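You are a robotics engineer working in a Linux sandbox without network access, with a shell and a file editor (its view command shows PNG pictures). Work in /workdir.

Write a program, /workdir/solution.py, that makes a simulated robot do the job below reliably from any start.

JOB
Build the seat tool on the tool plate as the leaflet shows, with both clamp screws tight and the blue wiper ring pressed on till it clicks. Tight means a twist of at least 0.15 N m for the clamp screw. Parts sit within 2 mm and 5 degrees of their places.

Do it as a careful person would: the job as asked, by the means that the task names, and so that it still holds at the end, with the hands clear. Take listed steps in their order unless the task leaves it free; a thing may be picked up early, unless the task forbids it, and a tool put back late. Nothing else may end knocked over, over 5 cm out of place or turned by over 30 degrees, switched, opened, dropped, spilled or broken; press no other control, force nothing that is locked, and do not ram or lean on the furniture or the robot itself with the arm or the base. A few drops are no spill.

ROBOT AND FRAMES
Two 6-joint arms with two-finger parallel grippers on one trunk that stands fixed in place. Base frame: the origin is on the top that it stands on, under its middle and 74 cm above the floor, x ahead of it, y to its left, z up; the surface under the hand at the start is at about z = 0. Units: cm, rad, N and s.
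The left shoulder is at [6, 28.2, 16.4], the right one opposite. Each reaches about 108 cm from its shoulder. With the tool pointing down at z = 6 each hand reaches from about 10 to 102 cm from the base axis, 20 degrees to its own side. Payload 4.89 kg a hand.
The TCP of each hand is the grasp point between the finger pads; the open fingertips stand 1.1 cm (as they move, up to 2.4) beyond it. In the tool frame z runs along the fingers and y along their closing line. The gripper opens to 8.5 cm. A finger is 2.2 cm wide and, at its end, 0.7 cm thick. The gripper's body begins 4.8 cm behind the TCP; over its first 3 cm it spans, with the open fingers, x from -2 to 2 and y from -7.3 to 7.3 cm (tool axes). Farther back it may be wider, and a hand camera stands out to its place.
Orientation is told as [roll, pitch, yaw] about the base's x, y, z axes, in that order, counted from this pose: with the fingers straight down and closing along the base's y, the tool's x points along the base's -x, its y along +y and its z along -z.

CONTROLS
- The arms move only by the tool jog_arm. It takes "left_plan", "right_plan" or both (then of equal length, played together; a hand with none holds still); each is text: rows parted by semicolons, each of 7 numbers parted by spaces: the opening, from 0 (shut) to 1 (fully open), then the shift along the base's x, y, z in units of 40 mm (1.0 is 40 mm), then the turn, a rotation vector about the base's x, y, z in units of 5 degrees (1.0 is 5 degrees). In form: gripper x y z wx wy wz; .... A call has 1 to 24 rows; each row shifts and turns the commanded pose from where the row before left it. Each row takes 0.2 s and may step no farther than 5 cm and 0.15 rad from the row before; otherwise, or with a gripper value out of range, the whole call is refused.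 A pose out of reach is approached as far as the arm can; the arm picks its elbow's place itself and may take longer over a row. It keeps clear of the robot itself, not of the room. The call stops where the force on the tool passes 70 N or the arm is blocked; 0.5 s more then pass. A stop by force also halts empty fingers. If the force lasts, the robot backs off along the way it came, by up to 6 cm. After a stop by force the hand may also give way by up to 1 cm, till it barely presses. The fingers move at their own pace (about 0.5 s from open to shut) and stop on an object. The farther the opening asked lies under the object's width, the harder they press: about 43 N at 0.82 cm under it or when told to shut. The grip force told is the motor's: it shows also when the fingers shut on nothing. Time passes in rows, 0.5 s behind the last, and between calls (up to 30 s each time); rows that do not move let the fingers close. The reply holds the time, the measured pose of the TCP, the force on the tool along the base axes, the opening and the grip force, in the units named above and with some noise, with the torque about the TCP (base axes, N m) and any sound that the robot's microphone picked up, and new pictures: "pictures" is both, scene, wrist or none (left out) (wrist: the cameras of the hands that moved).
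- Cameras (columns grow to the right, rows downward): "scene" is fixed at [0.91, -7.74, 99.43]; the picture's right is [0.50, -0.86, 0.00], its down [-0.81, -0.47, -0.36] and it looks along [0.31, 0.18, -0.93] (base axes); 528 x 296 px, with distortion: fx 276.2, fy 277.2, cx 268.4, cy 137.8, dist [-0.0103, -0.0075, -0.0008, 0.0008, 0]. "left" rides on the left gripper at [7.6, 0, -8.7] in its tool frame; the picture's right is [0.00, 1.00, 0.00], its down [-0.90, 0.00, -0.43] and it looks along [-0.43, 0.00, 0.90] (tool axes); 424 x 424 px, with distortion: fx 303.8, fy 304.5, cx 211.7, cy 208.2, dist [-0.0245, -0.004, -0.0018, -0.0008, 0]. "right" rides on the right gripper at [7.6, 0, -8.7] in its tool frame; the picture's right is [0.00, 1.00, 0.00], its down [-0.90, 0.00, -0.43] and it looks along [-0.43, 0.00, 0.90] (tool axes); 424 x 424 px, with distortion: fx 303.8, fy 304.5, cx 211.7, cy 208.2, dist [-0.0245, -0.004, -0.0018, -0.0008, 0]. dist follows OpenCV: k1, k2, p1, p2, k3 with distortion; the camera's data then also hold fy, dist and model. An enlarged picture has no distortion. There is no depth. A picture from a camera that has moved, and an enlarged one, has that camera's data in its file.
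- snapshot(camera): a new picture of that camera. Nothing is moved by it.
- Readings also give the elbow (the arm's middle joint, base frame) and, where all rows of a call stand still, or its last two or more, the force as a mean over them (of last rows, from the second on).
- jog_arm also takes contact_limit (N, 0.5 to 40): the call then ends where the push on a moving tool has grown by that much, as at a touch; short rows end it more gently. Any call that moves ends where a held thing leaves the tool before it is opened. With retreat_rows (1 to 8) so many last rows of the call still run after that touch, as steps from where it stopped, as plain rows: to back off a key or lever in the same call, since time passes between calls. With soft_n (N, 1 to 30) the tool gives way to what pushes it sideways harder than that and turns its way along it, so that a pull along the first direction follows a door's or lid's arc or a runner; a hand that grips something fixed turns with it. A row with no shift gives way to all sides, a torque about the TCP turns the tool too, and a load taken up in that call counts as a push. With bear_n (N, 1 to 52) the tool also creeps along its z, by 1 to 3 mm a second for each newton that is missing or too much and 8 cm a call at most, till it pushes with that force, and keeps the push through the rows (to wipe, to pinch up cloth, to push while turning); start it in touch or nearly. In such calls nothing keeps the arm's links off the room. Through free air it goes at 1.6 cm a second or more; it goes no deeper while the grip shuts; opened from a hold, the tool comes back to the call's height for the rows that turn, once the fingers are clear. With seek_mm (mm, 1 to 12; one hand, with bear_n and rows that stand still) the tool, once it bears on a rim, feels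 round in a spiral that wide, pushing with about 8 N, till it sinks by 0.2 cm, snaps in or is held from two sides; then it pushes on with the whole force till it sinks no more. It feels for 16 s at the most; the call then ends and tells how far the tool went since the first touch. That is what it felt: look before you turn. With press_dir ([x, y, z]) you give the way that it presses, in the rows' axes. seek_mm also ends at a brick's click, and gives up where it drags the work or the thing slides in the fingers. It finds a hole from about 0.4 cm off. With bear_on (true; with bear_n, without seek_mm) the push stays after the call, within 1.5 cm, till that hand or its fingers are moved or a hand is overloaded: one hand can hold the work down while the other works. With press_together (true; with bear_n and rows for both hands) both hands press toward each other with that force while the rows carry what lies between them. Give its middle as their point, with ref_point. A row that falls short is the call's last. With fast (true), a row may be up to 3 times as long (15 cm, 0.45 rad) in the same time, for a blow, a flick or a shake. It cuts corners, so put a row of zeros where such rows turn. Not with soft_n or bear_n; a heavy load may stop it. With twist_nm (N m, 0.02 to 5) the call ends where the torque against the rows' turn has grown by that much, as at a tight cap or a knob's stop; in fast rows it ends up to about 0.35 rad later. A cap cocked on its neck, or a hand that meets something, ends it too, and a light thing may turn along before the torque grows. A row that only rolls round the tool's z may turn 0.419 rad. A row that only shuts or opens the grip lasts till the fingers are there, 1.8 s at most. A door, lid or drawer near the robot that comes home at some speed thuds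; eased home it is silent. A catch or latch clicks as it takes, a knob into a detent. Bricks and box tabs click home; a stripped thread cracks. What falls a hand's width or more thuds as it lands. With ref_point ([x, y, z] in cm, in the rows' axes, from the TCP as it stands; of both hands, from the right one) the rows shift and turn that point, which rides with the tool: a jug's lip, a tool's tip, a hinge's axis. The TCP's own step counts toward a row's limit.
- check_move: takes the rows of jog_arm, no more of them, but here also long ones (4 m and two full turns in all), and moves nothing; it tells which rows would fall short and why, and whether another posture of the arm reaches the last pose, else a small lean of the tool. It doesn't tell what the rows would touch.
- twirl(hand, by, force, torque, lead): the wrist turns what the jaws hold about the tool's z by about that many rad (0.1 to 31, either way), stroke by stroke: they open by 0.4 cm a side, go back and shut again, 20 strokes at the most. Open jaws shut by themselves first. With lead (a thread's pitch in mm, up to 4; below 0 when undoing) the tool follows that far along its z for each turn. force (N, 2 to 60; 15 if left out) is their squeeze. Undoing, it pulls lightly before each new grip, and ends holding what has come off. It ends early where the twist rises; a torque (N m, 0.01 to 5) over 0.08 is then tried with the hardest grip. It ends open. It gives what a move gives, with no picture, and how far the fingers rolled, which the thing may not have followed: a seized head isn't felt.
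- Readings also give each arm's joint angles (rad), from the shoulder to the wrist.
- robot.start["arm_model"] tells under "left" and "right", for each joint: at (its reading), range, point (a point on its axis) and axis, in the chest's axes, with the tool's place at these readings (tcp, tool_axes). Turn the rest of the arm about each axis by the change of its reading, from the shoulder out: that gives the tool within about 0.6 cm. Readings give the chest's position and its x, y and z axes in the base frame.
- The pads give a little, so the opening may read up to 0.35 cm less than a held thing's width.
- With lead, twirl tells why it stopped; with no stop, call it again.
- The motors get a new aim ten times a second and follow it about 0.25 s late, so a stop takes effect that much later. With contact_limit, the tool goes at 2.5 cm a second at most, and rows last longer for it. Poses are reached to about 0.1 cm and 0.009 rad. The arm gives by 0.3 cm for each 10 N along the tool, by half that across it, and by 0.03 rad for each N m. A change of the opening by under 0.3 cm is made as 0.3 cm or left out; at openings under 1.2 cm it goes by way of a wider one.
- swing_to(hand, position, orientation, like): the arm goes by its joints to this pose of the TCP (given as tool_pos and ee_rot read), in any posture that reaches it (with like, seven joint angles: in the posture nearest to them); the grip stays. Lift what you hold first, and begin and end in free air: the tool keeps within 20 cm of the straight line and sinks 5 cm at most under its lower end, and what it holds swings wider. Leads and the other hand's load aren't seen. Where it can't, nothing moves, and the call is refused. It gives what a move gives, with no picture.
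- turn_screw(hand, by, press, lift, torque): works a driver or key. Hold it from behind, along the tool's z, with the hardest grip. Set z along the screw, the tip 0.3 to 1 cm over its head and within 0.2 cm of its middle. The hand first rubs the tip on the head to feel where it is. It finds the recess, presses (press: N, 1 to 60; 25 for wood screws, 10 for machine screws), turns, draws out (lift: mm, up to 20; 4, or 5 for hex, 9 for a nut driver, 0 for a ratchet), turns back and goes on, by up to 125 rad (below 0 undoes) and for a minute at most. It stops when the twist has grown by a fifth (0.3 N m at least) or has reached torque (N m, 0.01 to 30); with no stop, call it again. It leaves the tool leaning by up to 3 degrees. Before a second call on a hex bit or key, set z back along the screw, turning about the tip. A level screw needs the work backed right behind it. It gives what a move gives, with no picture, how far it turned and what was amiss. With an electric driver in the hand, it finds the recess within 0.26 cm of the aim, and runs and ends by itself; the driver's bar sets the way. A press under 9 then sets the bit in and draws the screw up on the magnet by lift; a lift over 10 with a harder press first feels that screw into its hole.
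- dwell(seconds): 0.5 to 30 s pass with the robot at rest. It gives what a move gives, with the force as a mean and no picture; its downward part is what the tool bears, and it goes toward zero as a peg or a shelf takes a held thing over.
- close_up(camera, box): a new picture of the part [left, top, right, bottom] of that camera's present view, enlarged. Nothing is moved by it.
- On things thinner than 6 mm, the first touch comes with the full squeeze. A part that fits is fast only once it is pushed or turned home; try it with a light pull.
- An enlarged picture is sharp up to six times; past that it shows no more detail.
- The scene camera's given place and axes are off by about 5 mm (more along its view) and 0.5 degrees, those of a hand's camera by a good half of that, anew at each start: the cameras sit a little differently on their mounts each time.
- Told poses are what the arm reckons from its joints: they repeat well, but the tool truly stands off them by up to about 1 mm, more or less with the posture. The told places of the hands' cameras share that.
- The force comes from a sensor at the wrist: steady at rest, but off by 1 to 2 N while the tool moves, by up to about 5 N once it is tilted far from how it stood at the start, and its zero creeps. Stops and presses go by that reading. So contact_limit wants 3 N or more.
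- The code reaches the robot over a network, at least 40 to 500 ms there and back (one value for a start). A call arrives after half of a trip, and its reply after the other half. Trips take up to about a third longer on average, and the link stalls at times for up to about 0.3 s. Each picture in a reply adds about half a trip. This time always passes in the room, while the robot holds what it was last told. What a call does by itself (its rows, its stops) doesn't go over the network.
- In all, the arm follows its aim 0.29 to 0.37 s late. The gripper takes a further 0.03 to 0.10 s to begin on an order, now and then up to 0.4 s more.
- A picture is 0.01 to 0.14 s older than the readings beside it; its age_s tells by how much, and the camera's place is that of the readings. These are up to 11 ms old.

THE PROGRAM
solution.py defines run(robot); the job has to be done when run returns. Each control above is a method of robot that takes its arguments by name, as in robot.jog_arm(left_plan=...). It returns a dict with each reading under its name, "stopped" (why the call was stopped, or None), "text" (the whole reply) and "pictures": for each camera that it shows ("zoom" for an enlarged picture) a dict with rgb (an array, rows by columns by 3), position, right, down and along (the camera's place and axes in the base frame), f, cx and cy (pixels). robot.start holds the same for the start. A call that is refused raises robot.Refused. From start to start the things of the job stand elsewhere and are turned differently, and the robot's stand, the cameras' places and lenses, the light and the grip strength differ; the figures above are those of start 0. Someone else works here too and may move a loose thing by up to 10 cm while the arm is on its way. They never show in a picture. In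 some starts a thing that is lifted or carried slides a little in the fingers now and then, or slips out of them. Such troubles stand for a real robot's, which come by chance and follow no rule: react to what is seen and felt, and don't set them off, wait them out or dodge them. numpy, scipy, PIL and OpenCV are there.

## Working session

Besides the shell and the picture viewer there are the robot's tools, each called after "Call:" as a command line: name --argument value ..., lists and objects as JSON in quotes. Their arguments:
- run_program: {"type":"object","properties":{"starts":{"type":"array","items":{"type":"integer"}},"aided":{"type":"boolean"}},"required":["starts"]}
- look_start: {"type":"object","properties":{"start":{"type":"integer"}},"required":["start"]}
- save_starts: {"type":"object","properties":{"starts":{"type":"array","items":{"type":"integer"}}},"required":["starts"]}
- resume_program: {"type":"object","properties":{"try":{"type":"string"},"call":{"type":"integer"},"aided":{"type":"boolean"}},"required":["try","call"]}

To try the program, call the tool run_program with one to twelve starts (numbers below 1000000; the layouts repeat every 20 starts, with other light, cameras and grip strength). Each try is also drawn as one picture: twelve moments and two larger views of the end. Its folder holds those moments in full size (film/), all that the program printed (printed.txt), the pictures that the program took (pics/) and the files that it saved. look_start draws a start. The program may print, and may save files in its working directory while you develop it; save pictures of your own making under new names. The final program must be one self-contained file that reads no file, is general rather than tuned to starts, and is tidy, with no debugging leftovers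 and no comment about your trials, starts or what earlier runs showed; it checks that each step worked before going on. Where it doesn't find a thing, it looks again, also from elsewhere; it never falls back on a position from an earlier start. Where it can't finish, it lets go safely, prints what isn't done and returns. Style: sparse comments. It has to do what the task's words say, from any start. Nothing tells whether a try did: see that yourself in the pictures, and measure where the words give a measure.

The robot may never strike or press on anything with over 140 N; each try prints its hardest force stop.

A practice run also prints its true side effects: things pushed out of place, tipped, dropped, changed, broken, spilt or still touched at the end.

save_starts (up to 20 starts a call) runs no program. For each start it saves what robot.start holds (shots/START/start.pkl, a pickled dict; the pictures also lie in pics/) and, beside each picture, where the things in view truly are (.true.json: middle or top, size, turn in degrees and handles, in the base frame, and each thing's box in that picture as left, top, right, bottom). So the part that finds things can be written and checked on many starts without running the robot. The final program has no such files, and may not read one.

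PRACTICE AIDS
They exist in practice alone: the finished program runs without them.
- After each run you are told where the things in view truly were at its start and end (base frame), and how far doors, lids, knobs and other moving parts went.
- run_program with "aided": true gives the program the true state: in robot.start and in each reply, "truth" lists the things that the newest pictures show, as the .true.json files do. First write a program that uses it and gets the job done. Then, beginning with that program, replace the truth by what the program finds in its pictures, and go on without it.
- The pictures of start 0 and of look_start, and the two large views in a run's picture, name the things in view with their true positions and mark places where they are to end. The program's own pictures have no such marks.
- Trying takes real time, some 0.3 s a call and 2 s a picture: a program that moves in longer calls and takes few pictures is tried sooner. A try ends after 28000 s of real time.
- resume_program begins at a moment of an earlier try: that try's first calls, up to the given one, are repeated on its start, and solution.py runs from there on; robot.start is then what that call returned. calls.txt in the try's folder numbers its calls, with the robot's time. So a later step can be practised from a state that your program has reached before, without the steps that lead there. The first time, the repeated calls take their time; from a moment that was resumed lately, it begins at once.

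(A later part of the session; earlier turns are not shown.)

```bash
cd /workdir; cat dev/debug.py; cat dev/off.py; cat dev/ov.py; cat dev/stats.py
```

```text
# ================= practice only
import sys, time, pickle, os, functools
_N=[0]; _VERB=[1]; _T={}; _SPY=[None]; _OV=[1]
def fmt(p): return '[%.2f %.2f %.2f y%.1f t%.1f]'%(*p.p,math.degrees(p.yaw),math.degrees(p.tilt))
def _f(x):
    if isinstance(x,Pose): return fmt(x)
    if isinstance(x,float): return '%.2f'%x
    if isinstance(x,np.ndarray): return str(np.round(x,2))
    if isinstance(x,Thing): return x.name
    if isinstance(x,Arm): return x.side
    if isinstance(x,(tuple,list)): return '('+' '.join(_f(y) for y in x)+')'
    return str(x)
_LOG=open('log.txt','w')
def say(*a):
    print(*[_f(x) for x in a],file=_LOG,flush=True)
    if str(a[0]).startswith(('  !!','END','>>')): print(*[_f(x) for x in a],flush=True)
_SEEN={}
def note_truth(n,truth):
    for t in truth:
        c=np.array(t['centre']); old=_SEEN.setdefault(t['name'],[])
        yw=t['yaw'] if any(k in t['name'] for k in('key','tray','plate','leaf')) else 0
        if not any(np.linalg.norm(c-o)<.35 and abs(t.get('tilt',0)-ot)<6 and abs(yw-oy)<1.5 for o,ot,oy in old[-2 if 'screw' in t['name'] else -1:]):
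            say('        T#%d'%n,t['name'],c,'turn',t.get('yaw'),'tilt',t.get('tilt')); old.append((c,t.get('tilt',0),yw))
def extra(r): return ' | '.join(l for l in r['text'].split('\n') if not l.startswith(('left_','right_','chest','time:','head pan')) and 'joints allow' not in l)
def show(view,shape,pose,tag):
    if not _OV[0]: return
    I=(255*(view.rgb/255.)**0.8).astype(np.uint8); I[view.free==0]=I[view.free==0]*.7
    if pose is not None:
        for u in view.outline(shape,pose)[1]:
            if abs(u).max()<2000: cv2.circle(I,tuple(int(v) for v in np.round(u*16)),10,(255,0,255),-1,cv2.LINE_AA,4)
    cv2.putText(I,'%d %s'%(_N[0],tag),(4,14),0,.45,(0,255,0))
    os.makedirs('ov',exist_ok=True); cv2.imwrite('ov/%03d.png'%_N[0],I[...,::-1]); _N[0]+=1
class Spy:
    def __init__(s,r): s._r=r; s.start=r.start; s.Refused=r.Refused; s.n=0; s.t=0; s.truth=[]; _SPY[0]=s
    def __getattr__(s,name):
        def f(**k):
            r=getattr(s._r,name)(**k); s.n+=1; s.t=r.get('time',s.t)
            if r.get('truth'): s.truth=r['truth']; note_truth(s.n,s.truth)
            if name not in('close_up','snapshot','check_move'):
                h='left' if 'left_plan' in k or k.get('hand')=='left' else 'right'
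                opt={a:b for a,b in k.items() if not a.endswith('_plan') and a!='hand'}
                e=extra(r)
                if _VERB[0] and (e or r['stopped'] or (opt and _VERB[0]>1)) or 'heard' in e:
                    print('      #%d t%.0f'%(s.n,r['time']),*['%s=%s'%o for o in opt.items()],r[h+'_tool_pos'],'F',r[h+'_wrist_force'],'Mz',r[h+'_moment'][2],'gap',r[h+'_finger_gap'],r[h+'_grasp_force'],(e or r['stopped'] or '').replace('the force on the tool changed by as much as was asked','touch').split('; the commanded')[0][:300],'THUD' if 'thud' in e else '',file=_LOG,flush=True)
            return r
        return f
def truth_near(shape,pose):
    c=pose([0,0,shape.height/2]); best=None
    for t in _SPY[0].truth:
        d=np.array(t['centre'])-c
        if abs(t['size'][2]-shape.height)<.25 and (best is None or np.linalg.norm(d)<np.linalg.norm(best[0])): best=d,t
    return '' if best is None else 'true-est %s tilt %s'%(np.round(best[0],2),best[1]['tilt'])
_CTX=['']; _bf=best_fit
def best_fit(view,shape,guesses,spread,reach=4.0):
    t=time.process_time(); m,p=_bf(view,shape,guesses,spread,reach)
    say('    ov%d %s'%(_N[0],_CTX[-1]),'m',m,p,truth_near(shape,p)); show(view,shape,p,'%s %.2f'%(_CTX[-1],m)); return m,p
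_cal=calibrate
def calibrate(s):
    r=_cal(s); say('    mount',r[0].p,rotvec(r[0].R)*1000,r[1],r[2]); return r
def _wrap(name,loud):
    g=getattr(Job,name)
    def f(self,*a,**k):
        _CTX.append(name)
        if loud: say('#%d t%.0f'%(_SPY[0].n,_SPY[0].t),name,*a); _keep(self)
        try: r=g(self,*a,**k)
        except Trouble as e:
            if not getattr(e,'told',0): e.told=1; say('  !! #%d'%_SPY[0].n,name,e)
            raise
        finally: _CTX.pop()
        if name=='check_grip': say('    grip',self.arm.grip,np.degrees(self.arm.grip.axis[:2]),self.arm.gap)
        if name in('measure_screws','turn_screw','seated'): say('   ',name,'->',r)
        if name=='choose_grasp': say('    grasp',Pose(R=r))
        return r
    setattr(Job,name,f)
def _keep(job):
    os.makedirs('st',exist_ok=True)
    P=lambda p: None if p is None else (p.p,p.R); ix=lambda t: None if t is None else job.things.index(t)
    pickle.dump(dict(start=job.left.robot.start,things=[(P(t.place),ix(t.base),t.known,getattr(t,'done',None)) for t in job.things],tight=job.tight,arm=job.arm and job.arm.side,
        arms=[(P(a.mount),a.opening,ix(a.load),P(a.grip)) for a in(job.left,job.right)]),open('st/%d.pkl'%_SPY[0].n,'wb'))
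def decoy(job,part):
    """false matches: empty seat before, empty home after"""
    _CTX.append('decoy')
    if part.done:
        home=part.tray.pose@part.home; job.hover(home.p,17,3); job.sight(part,home,1.2)
    else:
        seat=job.plate.pose@part.seat; job.arm.opening=OPEN; job.hover(seat.p,max(11,seat.p[2]+part.shape.height+4),1); job.sight(part,seat,.3,[0.04,0.04,0.3,0.02,0.02,0.05*bool(part.shape.period)])
    _CTX.pop()
def resumed(robot,run,call):
    import glob
    st=pickle.load(open(glob.glob(f'/workdir/runs/{run}*/st/{call}.pkl')[0],'rb')); s=Spy(robot); s.start=st['start']; job=Job(s)
    P=lambda p: None if p is None else Pose(*p); T=lambda i: None if i is None else job.things[i]
    for t,(p,b,k,d) in zip(job.things,st['things']): t.place,t.base,t.known,t.done=P(p),T(b),k,d
    s.n=call; r=s.dwell(seconds=.5); job.tight=st['tight']; job.arm=st['arm'] and getattr(job,st['arm'])
    for a,(m,o,l,g) in zip((job.left,job.right),st['arms']): a.mount,a.opening,a.load,a.grip,a.reply=P(m),o,T(l),P(g),r
    return job
for _n in dir(Job):
    if _n in 'take_over install tighten take insert press_wiper turn_screw recover set_down stand_up'.split(): _wrap(_n,1)
    elif _n in 'search learn_mount find check_plate check_grip seated measure_screws choose_grasp offer release reach_screw hunt'.split(): _wrap(_n,0)
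_run=run
def run(robot):
    _run(Spy(robot)); say('END #%d t%.0f cpu %.0f'%(_SPY[0].n,_SPY[0].t,time.process_time()))
import sys,json,time,glob,pickle
src=''.join(open(f'/workdir/dev/{n}.py').read() for n in ('vision','motion','job'))
exec(src)
def pic(f):
    d=json.load(open(f[:-4]+'.json')); d['rgb']=cv2.imread(f)[...,::-1].copy(); return d
def fmt(p): return '[%.2f %.2f %.2f y%.1f t%.1f]'%(*p.p,math.degrees(p.yaw),math.degrees(p.tilt))
class FR:
    def __init__(s,n=0): s.start=pickle.load(open(f'/workdir/shots/{n}/start.pkl','rb'))
def fakejob(n=0):
    j=Job(FR(n)); j.arm=j.right; return j
import sys,glob; sys.path.insert(0,'/workdir/dev')
import cv2,numpy as np
run,cols,scale=sys.argv[1],int(sys.argv[2]),float(sys.argv[3]); sel=[]
d=(glob.glob(f'/workdir/runs/{run}') or sorted(glob.glob(f'/workdir/runs/{run}*')))[0]
for a in sys.argv[4:]:
    lo,hi=a.split('-') if '-' in a else (a,a); sel+=[f'{d}/ov/{i:03d}.png' for i in range(int(lo),int(hi)+1)]
ims=[cv2.resize(i,None,fx=scale,fy=scale,interpolation=cv2.INTER_AREA) for i in map(cv2.imread,[f for f in sel if glob.glob(f)])]
h,w=ims[0].shape[:2]; W=np.zeros((h*((len(ims)+cols-1)//cols),w*cols,3),np.uint8)
for k,i in enumerate(ims): W[h*(k//cols):h*(k//cols+1),w*(k%cols):w*(k%cols+1)]=i
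cv2.imwrite('/workdir/v.png',W)
import re,glob,sys,numpy as np,collections
S=collections.defaultdict(list)
for f in glob.glob(f'/workdir/runs/{sys.argv[1]}*/log.txt'):
    part=''
    for l in open(f):
        m=re.match(r'#\d+ t\d+ (install|tighten|take_over) ?(.*)',l)
        if m: part=m.group(2) or m.group(1)
        m=re.match(r'\s+ov\d+ (\w+) m ([\d.]+)',l)
        if m: S[(m.group(1),part)].append(float(m.group(2)))
for k in sorted(S):
    if len(sys.argv)<3 or k[0] in sys.argv[2:]: a=np.sort(S[k]); print(k,len(a),a[:3],np.median(a),a[-3:])
```

View /workdir/start0/pics/000_scene.png

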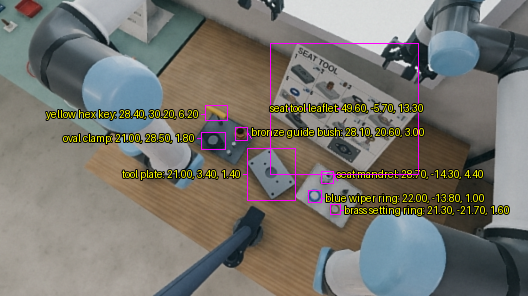

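```bash
cd /workdir; ls runs | tail -30; ls runs/026_start32; cat runs/026_start17/log.txt | cut -c1-190 | head -150
```

```text
023_start15
023_start9
024_start1
024_start11
024_start15
024_start9
025_start10
025_start12
025_start13
025_start14
025_start16
025_start2
025_start3
025_start4
025_start5
025_start6
025_start7
025_start8
026_start17
026_start18
026_start19
026_start20
026_start21
026_start22
026_start26
026_start30
026_start31
026_start32
026_start34
026_start35
calls.txt
film
film.png
log.txt
ov
pics
printed.txt
solution.py
st
        T#1 tool plate [31.4 -4.1  1.4] turn -169.00 tilt 0
        T#1 bronze guide bush [32.5 14.9  3. ] turn -110.00 tilt 0
        T#1 oval clamp [28.7 24.8  1.8] turn -110.00 tilt 0
        T#1 seat mandrel [ 34.3 -18.3   4.4] turn -90.00 tilt 0
        T#1 pilot pin [ 34.3 -26.3   3.6] turn -90.00 tilt 0
        T#1 brass setting ring [ 27.5 -26.3   1.6] turn -90.00 tilt 0
        T#1 clamp screw [28.  16.6  2. ] turn -110.00 tilt 0
        T#1 clamp screw [24.6 17.8  2. ] turn -110.00 tilt 0
        T#1 blue wiper ring [ 27.5 -18.3   1. ] turn -90.00 tilt 0
        T#1 seat tool leaflet [56.9  1.9 13.3] turn -103.00 tilt 0
        T#1 yellow hex key [36.2 23.8  6.2] turn -110.00 tilt 0
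        T#1 mandrel tray [ 30.9 -22.3   1. ] turn -90.00 tilt 0
#2 t4 take_over right
        T#4 bush tray [30.9 21.   2.4] turn -110.00 tilt 0
    ov0 search m 0.91 [31.46 -4.58 0.53 y11.5 t0.0] true-est [-0.06  0.48 -0.53] tilt 0
    ov1 learn_mount m 0.34 [31.89 -4.39 -0.43 y11.4 t0.1] true-est [-0.49  0.29  0.43] tilt 0
    ov2 learn_mount m 0.88 [31.61 -4.54 0.56 y11.5 t0.1] true-est [-0.21  0.44 -0.56] tilt 0
    ov3 learn_mount m 0.87 [31.61 -4.54 0.56 y11.5 t0.1] true-est [-0.21  0.45 -0.56] tilt 0
    ov4 learn_mount m 0.90 [31.06 -4.45 0.57 y11.4 t0.1] true-est [ 0.34  0.35 -0.57] tilt 0
    ov5 learn_mount m 0.90 [31.06 -4.45 0.57 y11.4 t0.1] true-est [ 0.34  0.35 -0.57] tilt 0
    ov6 learn_mount m 0.90 [31.06 -4.45 0.57 y11.4 t0.1] true-est [ 0.34  0.35 -0.57] tilt 0
    ov7 learn_mount m 0.32 [31.72 -4.47 -0.70 y11.4 t0.1] true-est [-0.32  0.37  0.7 ] tilt 0
    ov8 learn_mount m 0.86 [31.26 -4.28 0.74 y11.4 t0.1] true-est [ 0.14  0.18 -0.74] tilt 0
    ov9 learn_mount m 0.86 [31.26 -4.28 0.74 y11.4 t0.1] true-est [ 0.14  0.18 -0.74] tilt 0
    ov10 learn_mount m 0.36 [31.35 -4.10 -0.24 y11.5 t0.2] true-est [0.06 0.01 0.24] tilt 0
    ov11 learn_mount m 0.91 [30.88 -3.92 0.56 y11.5 t0.2] true-est [ 0.52 -0.19 -0.56] tilt 0
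    ov12 learn_mount m 0.91 [30.88 -3.91 0.56 y11.5 t0.1] true-est [ 0.52 -0.19 -0.56] tilt 0
    mount [0.12 0.25 0.75] [ 0.49 -0.82  1.27] [31.41 -4.04 -0.01 y11.4 t0.0] 0.01
    ov13 decoy m 0.13 [31.36 -4.27 0.86 y11.4 t0.4] true-est [ 1.13 19.19 -0.35] tilt 0
#28 t47 install guide bush
#28 t47 take guide bush
    ov14 search m 0.63 [30.92 21.05 -0.09 y-110.0 t0.0] 
    ov15 find m 0.84 [32.52 14.97 0.48 y-110.0 t0.0] true-est [-0.02 -0.07  0.02] tilt 0
    grasp [0.00 0.00 0.00 y114.6 t0.0]
    ov16 take m 0.88 [32.51 14.98 0.47 y-110.0 t0.0] true-est [-0.01 -0.08  0.03] tilt 0
        T#41 bronze guide bush [32.6 14.9  5.6] turn -110.00 tilt 1
#41 t72 insert guide bush
        T#44 bronze guide bush [31.9  1.9  7.7] turn -139.00 tilt 0
    ov17 check_plate m 0.79 [31.40 -4.02 -0.01 y11.4 t0.0] true-est [ 0.   -0.08  0.01] tilt 0
    ov18 check_grip m 0.88 [31.92 1.95 5.23 y85.9 t0.4] true-est [-0.01 -0.04 -0.03] tilt 0
    ov19 check_grip m 0.88 [31.92 1.94 5.24 y85.9 t0.4] true-est [-0.01 -0.03 -0.04] tilt 0
    grip [0.03 -0.04 -4.88 y-0.0 t0.5] [-0.47  0.09] 4.00
        T#48 bronze guide bush [31.4 -4.1  6.6] turn -139.00 tilt 0
    ov20 check_grip m 0.84 [31.39 -4.03 4.09 y86.0 t0.2] true-est [ 0.   -0.07  0.01] tilt 0
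    ov21 check_grip m 0.83 [31.39 -4.03 4.09 y86.0 t0.2] true-est [ 0.   -0.07  0.01] tilt 0
    grip [0.06 -0.04 -4.90 y-0.0 t0.5] [-0.48  0.09] 4.00
        T#50 bronze guide bush [31.4 -4.1  5.6] turn -139.00 tilt 0
        T#51 bronze guide bush [31.4 -4.1  3.3] turn -138.00 tilt 0
      #51 t85 contact_limit=12 [31.4, -3.99, 5.69] F [0.6, 0.6, -1.2] Mz 0.02 gap 4.0 35.3 stopped in row 9 (right hand): touch 
    ov22 seated m 0.87 [31.40 -4.02 0.80 y86.0 t0.2] true-est [-0.   -0.07  0.  ] tilt 0
    seated -> True
    ov23 decoy m 0.13 [32.85 14.41 0.50 y-110.0 t0.0] true-est [ -1.45 -18.51   0.3 ] tilt 0
    ov24 decoy m 0.16 [31.41 -3.75 3.28 y9.8 t0.2] true-est [ -3.91 -14.55  -2.78] tilt 0
#62 t98 install oval clamp
#62 t98 take oval clamp
    ov25 find m 0.81 [28.67 24.88 1.28 y-110.0 t0.0] true-est [ 0.03 -0.08  0.02] tilt 0
    grasp [0.00 0.00 0.00 y70.0 t0.0]
    ov26 take m 0.78 [28.70 24.85 1.25 y-110.0 t0.0] true-est [ 0.   -0.05  0.05] tilt 0
        T#70 yellow hex key [36.2 23.7  6.2] turn -108.00 tilt 1
        T#72 oval clamp [28.6 24.8  4.2] turn -110.00 tilt 0
#72 t114 insert oval clamp
        T#75 oval clamp [37.2 -2.7  8.8] turn -168.00 tilt 0
    ov27 check_plate m 0.79 [31.45 -4.06 -0.01 y11.4 t0.0] 
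    ov28 check_grip m 0.78 [37.27 -2.74 8.34 y-168.6 t0.1] true-est [-0.07  0.04  0.06] tilt 0
    ov29 check_grip m 0.78 [37.25 -2.74 8.36 y-168.6 t0.1] true-est [-0.05  0.04  0.04] tilt 0
    grip [0.04 0.00 -1.70 y179.8 t0.1] [-0.02  0.1 ] 5.67
        T#79 oval clamp [31.4 -4.1  7.6] turn -168.00 tilt 0
    ov30 check_grip m 0.78 [31.44 -4.10 7.09 y-168.6 t0.0] true-est [-0.04  0.    0.01] tilt 0
    ov31 check_grip m 0.78 [31.44 -4.10 7.10 y-168.6 t0.1] true-est [-0.04  0.   -0.  ] tilt 0
    grip [0.00 0.01 -1.69 y179.9 t0.1] [0.04 0.03] 5.67
        T#81 oval clamp [31.4 -4.   6.6] turn -168.00 tilt 0
        T#83 oval clamp [31.5 -4.1  3.8] turn -168.00 tilt 0
      #83 t130 contact_limit=12 [31.49, -4.1, 5.0] F [-0.4, 0.4, -0.5] Mz 0.03 gap 5.67 35.2 stopped in row 11 (right hand): touch 
    ov32 seated m 0.86 [31.52 -4.07 3.25 y-168.5 t0.0] true-est [-0.02 -0.03  0.05] tilt 0
    seated -> True
    ov33 decoy m 0.21 [28.92 24.80 1.30 y-102.9 t0.0] true-est [  2.58 -28.9    2.  ] tilt 0
    ov34 decoy m 0.20 [35.45 -3.54 2.79 y11.4 t0.3] true-est [-4.06 -0.56 -2.89] tilt 0
#94 t144 install clamp screw
#94 t144 take clamp screw
    ov35 find m 0.69 [27.97 16.62 0.50 y-110.0 t0.0] true-est [ 0.03 -0.02  0.  ] tilt 0
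    grasp [0.00 0.00 0.00 y137.5 t0.0]
    ov36 take m 0.57 [28.01 16.59 0.50 y-110.0 t0.0] true-est [-0.01  0.01  0.  ] tilt 0
        T#109 clamp screw [27.9 16.6  4.5] turn -111.00 tilt 3
#109 t167 insert clamp screw
        T#112 clamp screw [41.1 -2.2  8.4] turn 117.00 tilt 3
        T#112 clamp screw [24.6 17.8  2. ] turn -110.00 tilt 0
    ov37 check_plate m 0.73 [31.44 -4.06 -0.01 y11.6 t0.0] 
    ov38 check_grip m 0.55 [41.12 -2.13 6.78 y11.5 t0.2] true-est [-0.02 -0.07  0.12] tilt 3
    ov39 check_grip m 0.48 [41.45 -2.15 6.39 y11.5 t0.8] true-est [-0.33 -0.07  0.52] tilt 3
    grip [0.08 -0.02 -4.71 y0.0 t0.3] [0.15 0.27] 1.27
        T#116 clamp screw [35.2 -3.4  7.2] turn 117.00 tilt 3
    ov40 check_grip m 0.48 [35.38 -3.40 5.59 y11.5 t0.2] true-est [-0.09 -0.01  0.11] tilt 3
    ov41 check_grip m 0.53 [35.61 -3.35 5.17 y11.5 t0.1] true-est [-0.31 -0.06  0.53] tilt 3
    grip [0.20 -0.10 -4.71 y0.0 t0.5] [0.05 0.5 ] 1.27
        T#118 clamp screw [35.1 -3.2  6.2] turn 117.00 tilt 3
        T#118 clamp screw [24.6 17.8  2. ] turn -110.00 tilt 0
        T#123 clamp screw [35.2 -3.3  4.2] turn 115.00 tilt 0
      #123 t187 contact_limit=6 [35.1, -3.32, 7.3] F [0.8, -0.1, -1.7] Mz 0.03 gap 1.27 35.8 stopped in row 8 (right hand): touch 
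    ov42 seated m 0.72 [35.18 -3.26 2.77 y11.5 t0.4] true-est [ 0.02 -0.03 -0.07] tilt 0
    seated -> True
    ov43 decoy m 0.46 [28.13 16.47 0.50 y-110.0 t0.0] true-est [-3.53  1.33  0.  ] tilt 0
    ov44 decoy m 0.20 [27.41 -5.05 2.76 y11.6 t0.2] true-est [ 3.99  0.96 -2.86] tilt 0
#134 t200 install clamp screw
#134 t200 take clamp screw
    ov45 find m 0.72 [24.59 17.86 0.50 y-110.0 t0.0] true-est [ 0.01 -0.06  0.  ] tilt 0
    grasp [0.00 0.00 0.00 y80.2 t0.0]
    ov46 take m 0.57 [24.64 17.78 0.50 y-110.0 t0.0] true-est [-0.04  0.02  0.  ] tilt 0
        T#145 clamp screw [24.6 17.8  4.4] turn -110.00 tilt 1
#145 t217 insert clamp screw
        T#148 clamp screw [33.5 -3.6  8.3] turn -178.00 tilt 1
        T#149 clamp screw [35.2 -3.3  4.2] turn 115.00 tilt 0
    ov47 check_plate m 0.76 [31.44 -4.07 -0.01 y11.3 t0.0] 
    ov48 check_grip m 0.69 [33.51 -3.62 6.84 y11.7 t0.7] true-est [-0.03  0.02 -0.04] tilt 1
    ov49 check_grip m 0.74 [33.61 -3.59 6.79 y11.7 t1.1] true-est [-0.09  0.02  0.01] tilt 1
    grip [-0.02 0.06 -4.72 y0.0 t0.6] [ 0.23 -0.53] 1.27
        T#152 clamp screw [27.6 -4.8  7.1] turn -179.00 tilt 1
    ov50 check_grip m 0.76 [27.62 -4.82 5.62 y11.7 t0.1] true-est [-0.02 -0.07 -0.02] tilt 1
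    ov51 check_grip m 0.77 [27.65 -4.81 5.67 y11.7 t1.8] true-est [-0.02 -0.06 -0.07] tilt 1
    grip [-0.05 0.05 -4.72 y0.0 t0.6] [ 0.05 -0.62] 1.27
        T#154 clamp screw [27.7 -4.8  6.1] turn -179.00 tilt 1
        T#155 clamp screw [35.2 -3.3  4.2] turn 115.00 tilt 0
        T#155 clamp screw [27.6 -4.8  4.2] turn 163.00 tilt 0
      #155 t230 contact_limit=6 [27.68, -4.82, 7.63] F [0.4, 0.9, 0.9] Mz 0.04 gap 1.15 35.3 stopped in row 8 (right hand): touch 
    ov52 seated m 0.75 [27.54 -4.83 2.73 y11.3 t0.4] true-est [ 0.05  0.04 -0.03] tilt 0
    seated -> True
    ov53 decoy m 0.48 [24.47 17.72 0.50 y-110.0 t0.0] true-est [  3.13 -22.52   2.2 ] tilt 0
#163 t240 tighten
    ov54 measure_screws m 0.73 [31.43 -4.03 -0.01 y11.4 t0.0] 
    ov55 measure_screws m 0.72 [35.21 -3.26 2.74 y11.4 t0.0] true-est [-0.01 -0.04 -0.04] tilt 0
    ov56 measure_screws m 0.56 [27.62 -4.82 2.78 y11.4 t0.0] true-est [-0.02  0.02 -0.08] tilt 0
    measure_screws -> [2.75 2.79]
#168 t244 turn_screw clamp screw 29.12 5.40 0.41
        T#188 clamp screw [35.2 -3.3  3.8] turn 64.00 tilt 0
    turn_screw -> inf
#196 t326 turn_screw clamp screw 31.04 5.40 0.41
        T#219 clamp screw [27.6 -4.8  3.8] turn 51.00 tilt 0
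    turn_screw -> inf
    ov57 measure_screws m 0.65 [31.42 -4.00 -0.01 y11.4 t0.0] 
    ov58 measure_screws m 0.70 [35.20 -3.23 2.15 y11.4 t0.0] true-est [-0.   -0.07 -0.05] tilt 0
    ov59 measure_screws m 0.49 [27.62 -4.76 2.15 y11.4 t0.0] true-est [-0.02 -0.04 -0.05] tilt 0
    measure_screws -> [2.15 2.15]
#233 t416 turn_screw clamp screw 10.00 1.25 0.10
      #254 t460 twist_nm=0.22 [35.15, -3.25, 7.01] F [-0.1, 0.7, 0.6] Mz 0.01 gap 1.15 35.8 stopped in row 11 (right hand): the torque grew by the amount asked 
    turn_screw -> 3
#256 t463 turn_screw clamp screw 10.00 1.25 0.10
      #271 t486 twist_nm=0.22 [27.66, -4.81, 7.03] F [0.3, 0.8, 0.4] Mz -0.04 gap 1.15 35.7 stopped in row 10 (right hand): the torque grew by the amount asked 
    turn_screw -> 1
#273 t490 turn_screw clamp screw 10.00 1.25 0.10
      #280 t503 twist_nm=0.22 [35.18, -3.27, 7.0] F [-0.1, 0.1, 0.1] Mz -0.01 gap 1.15 35.5 stopped in row 12 (right hand): the torque grew by the amount asked 
    turn_screw -> 1
```

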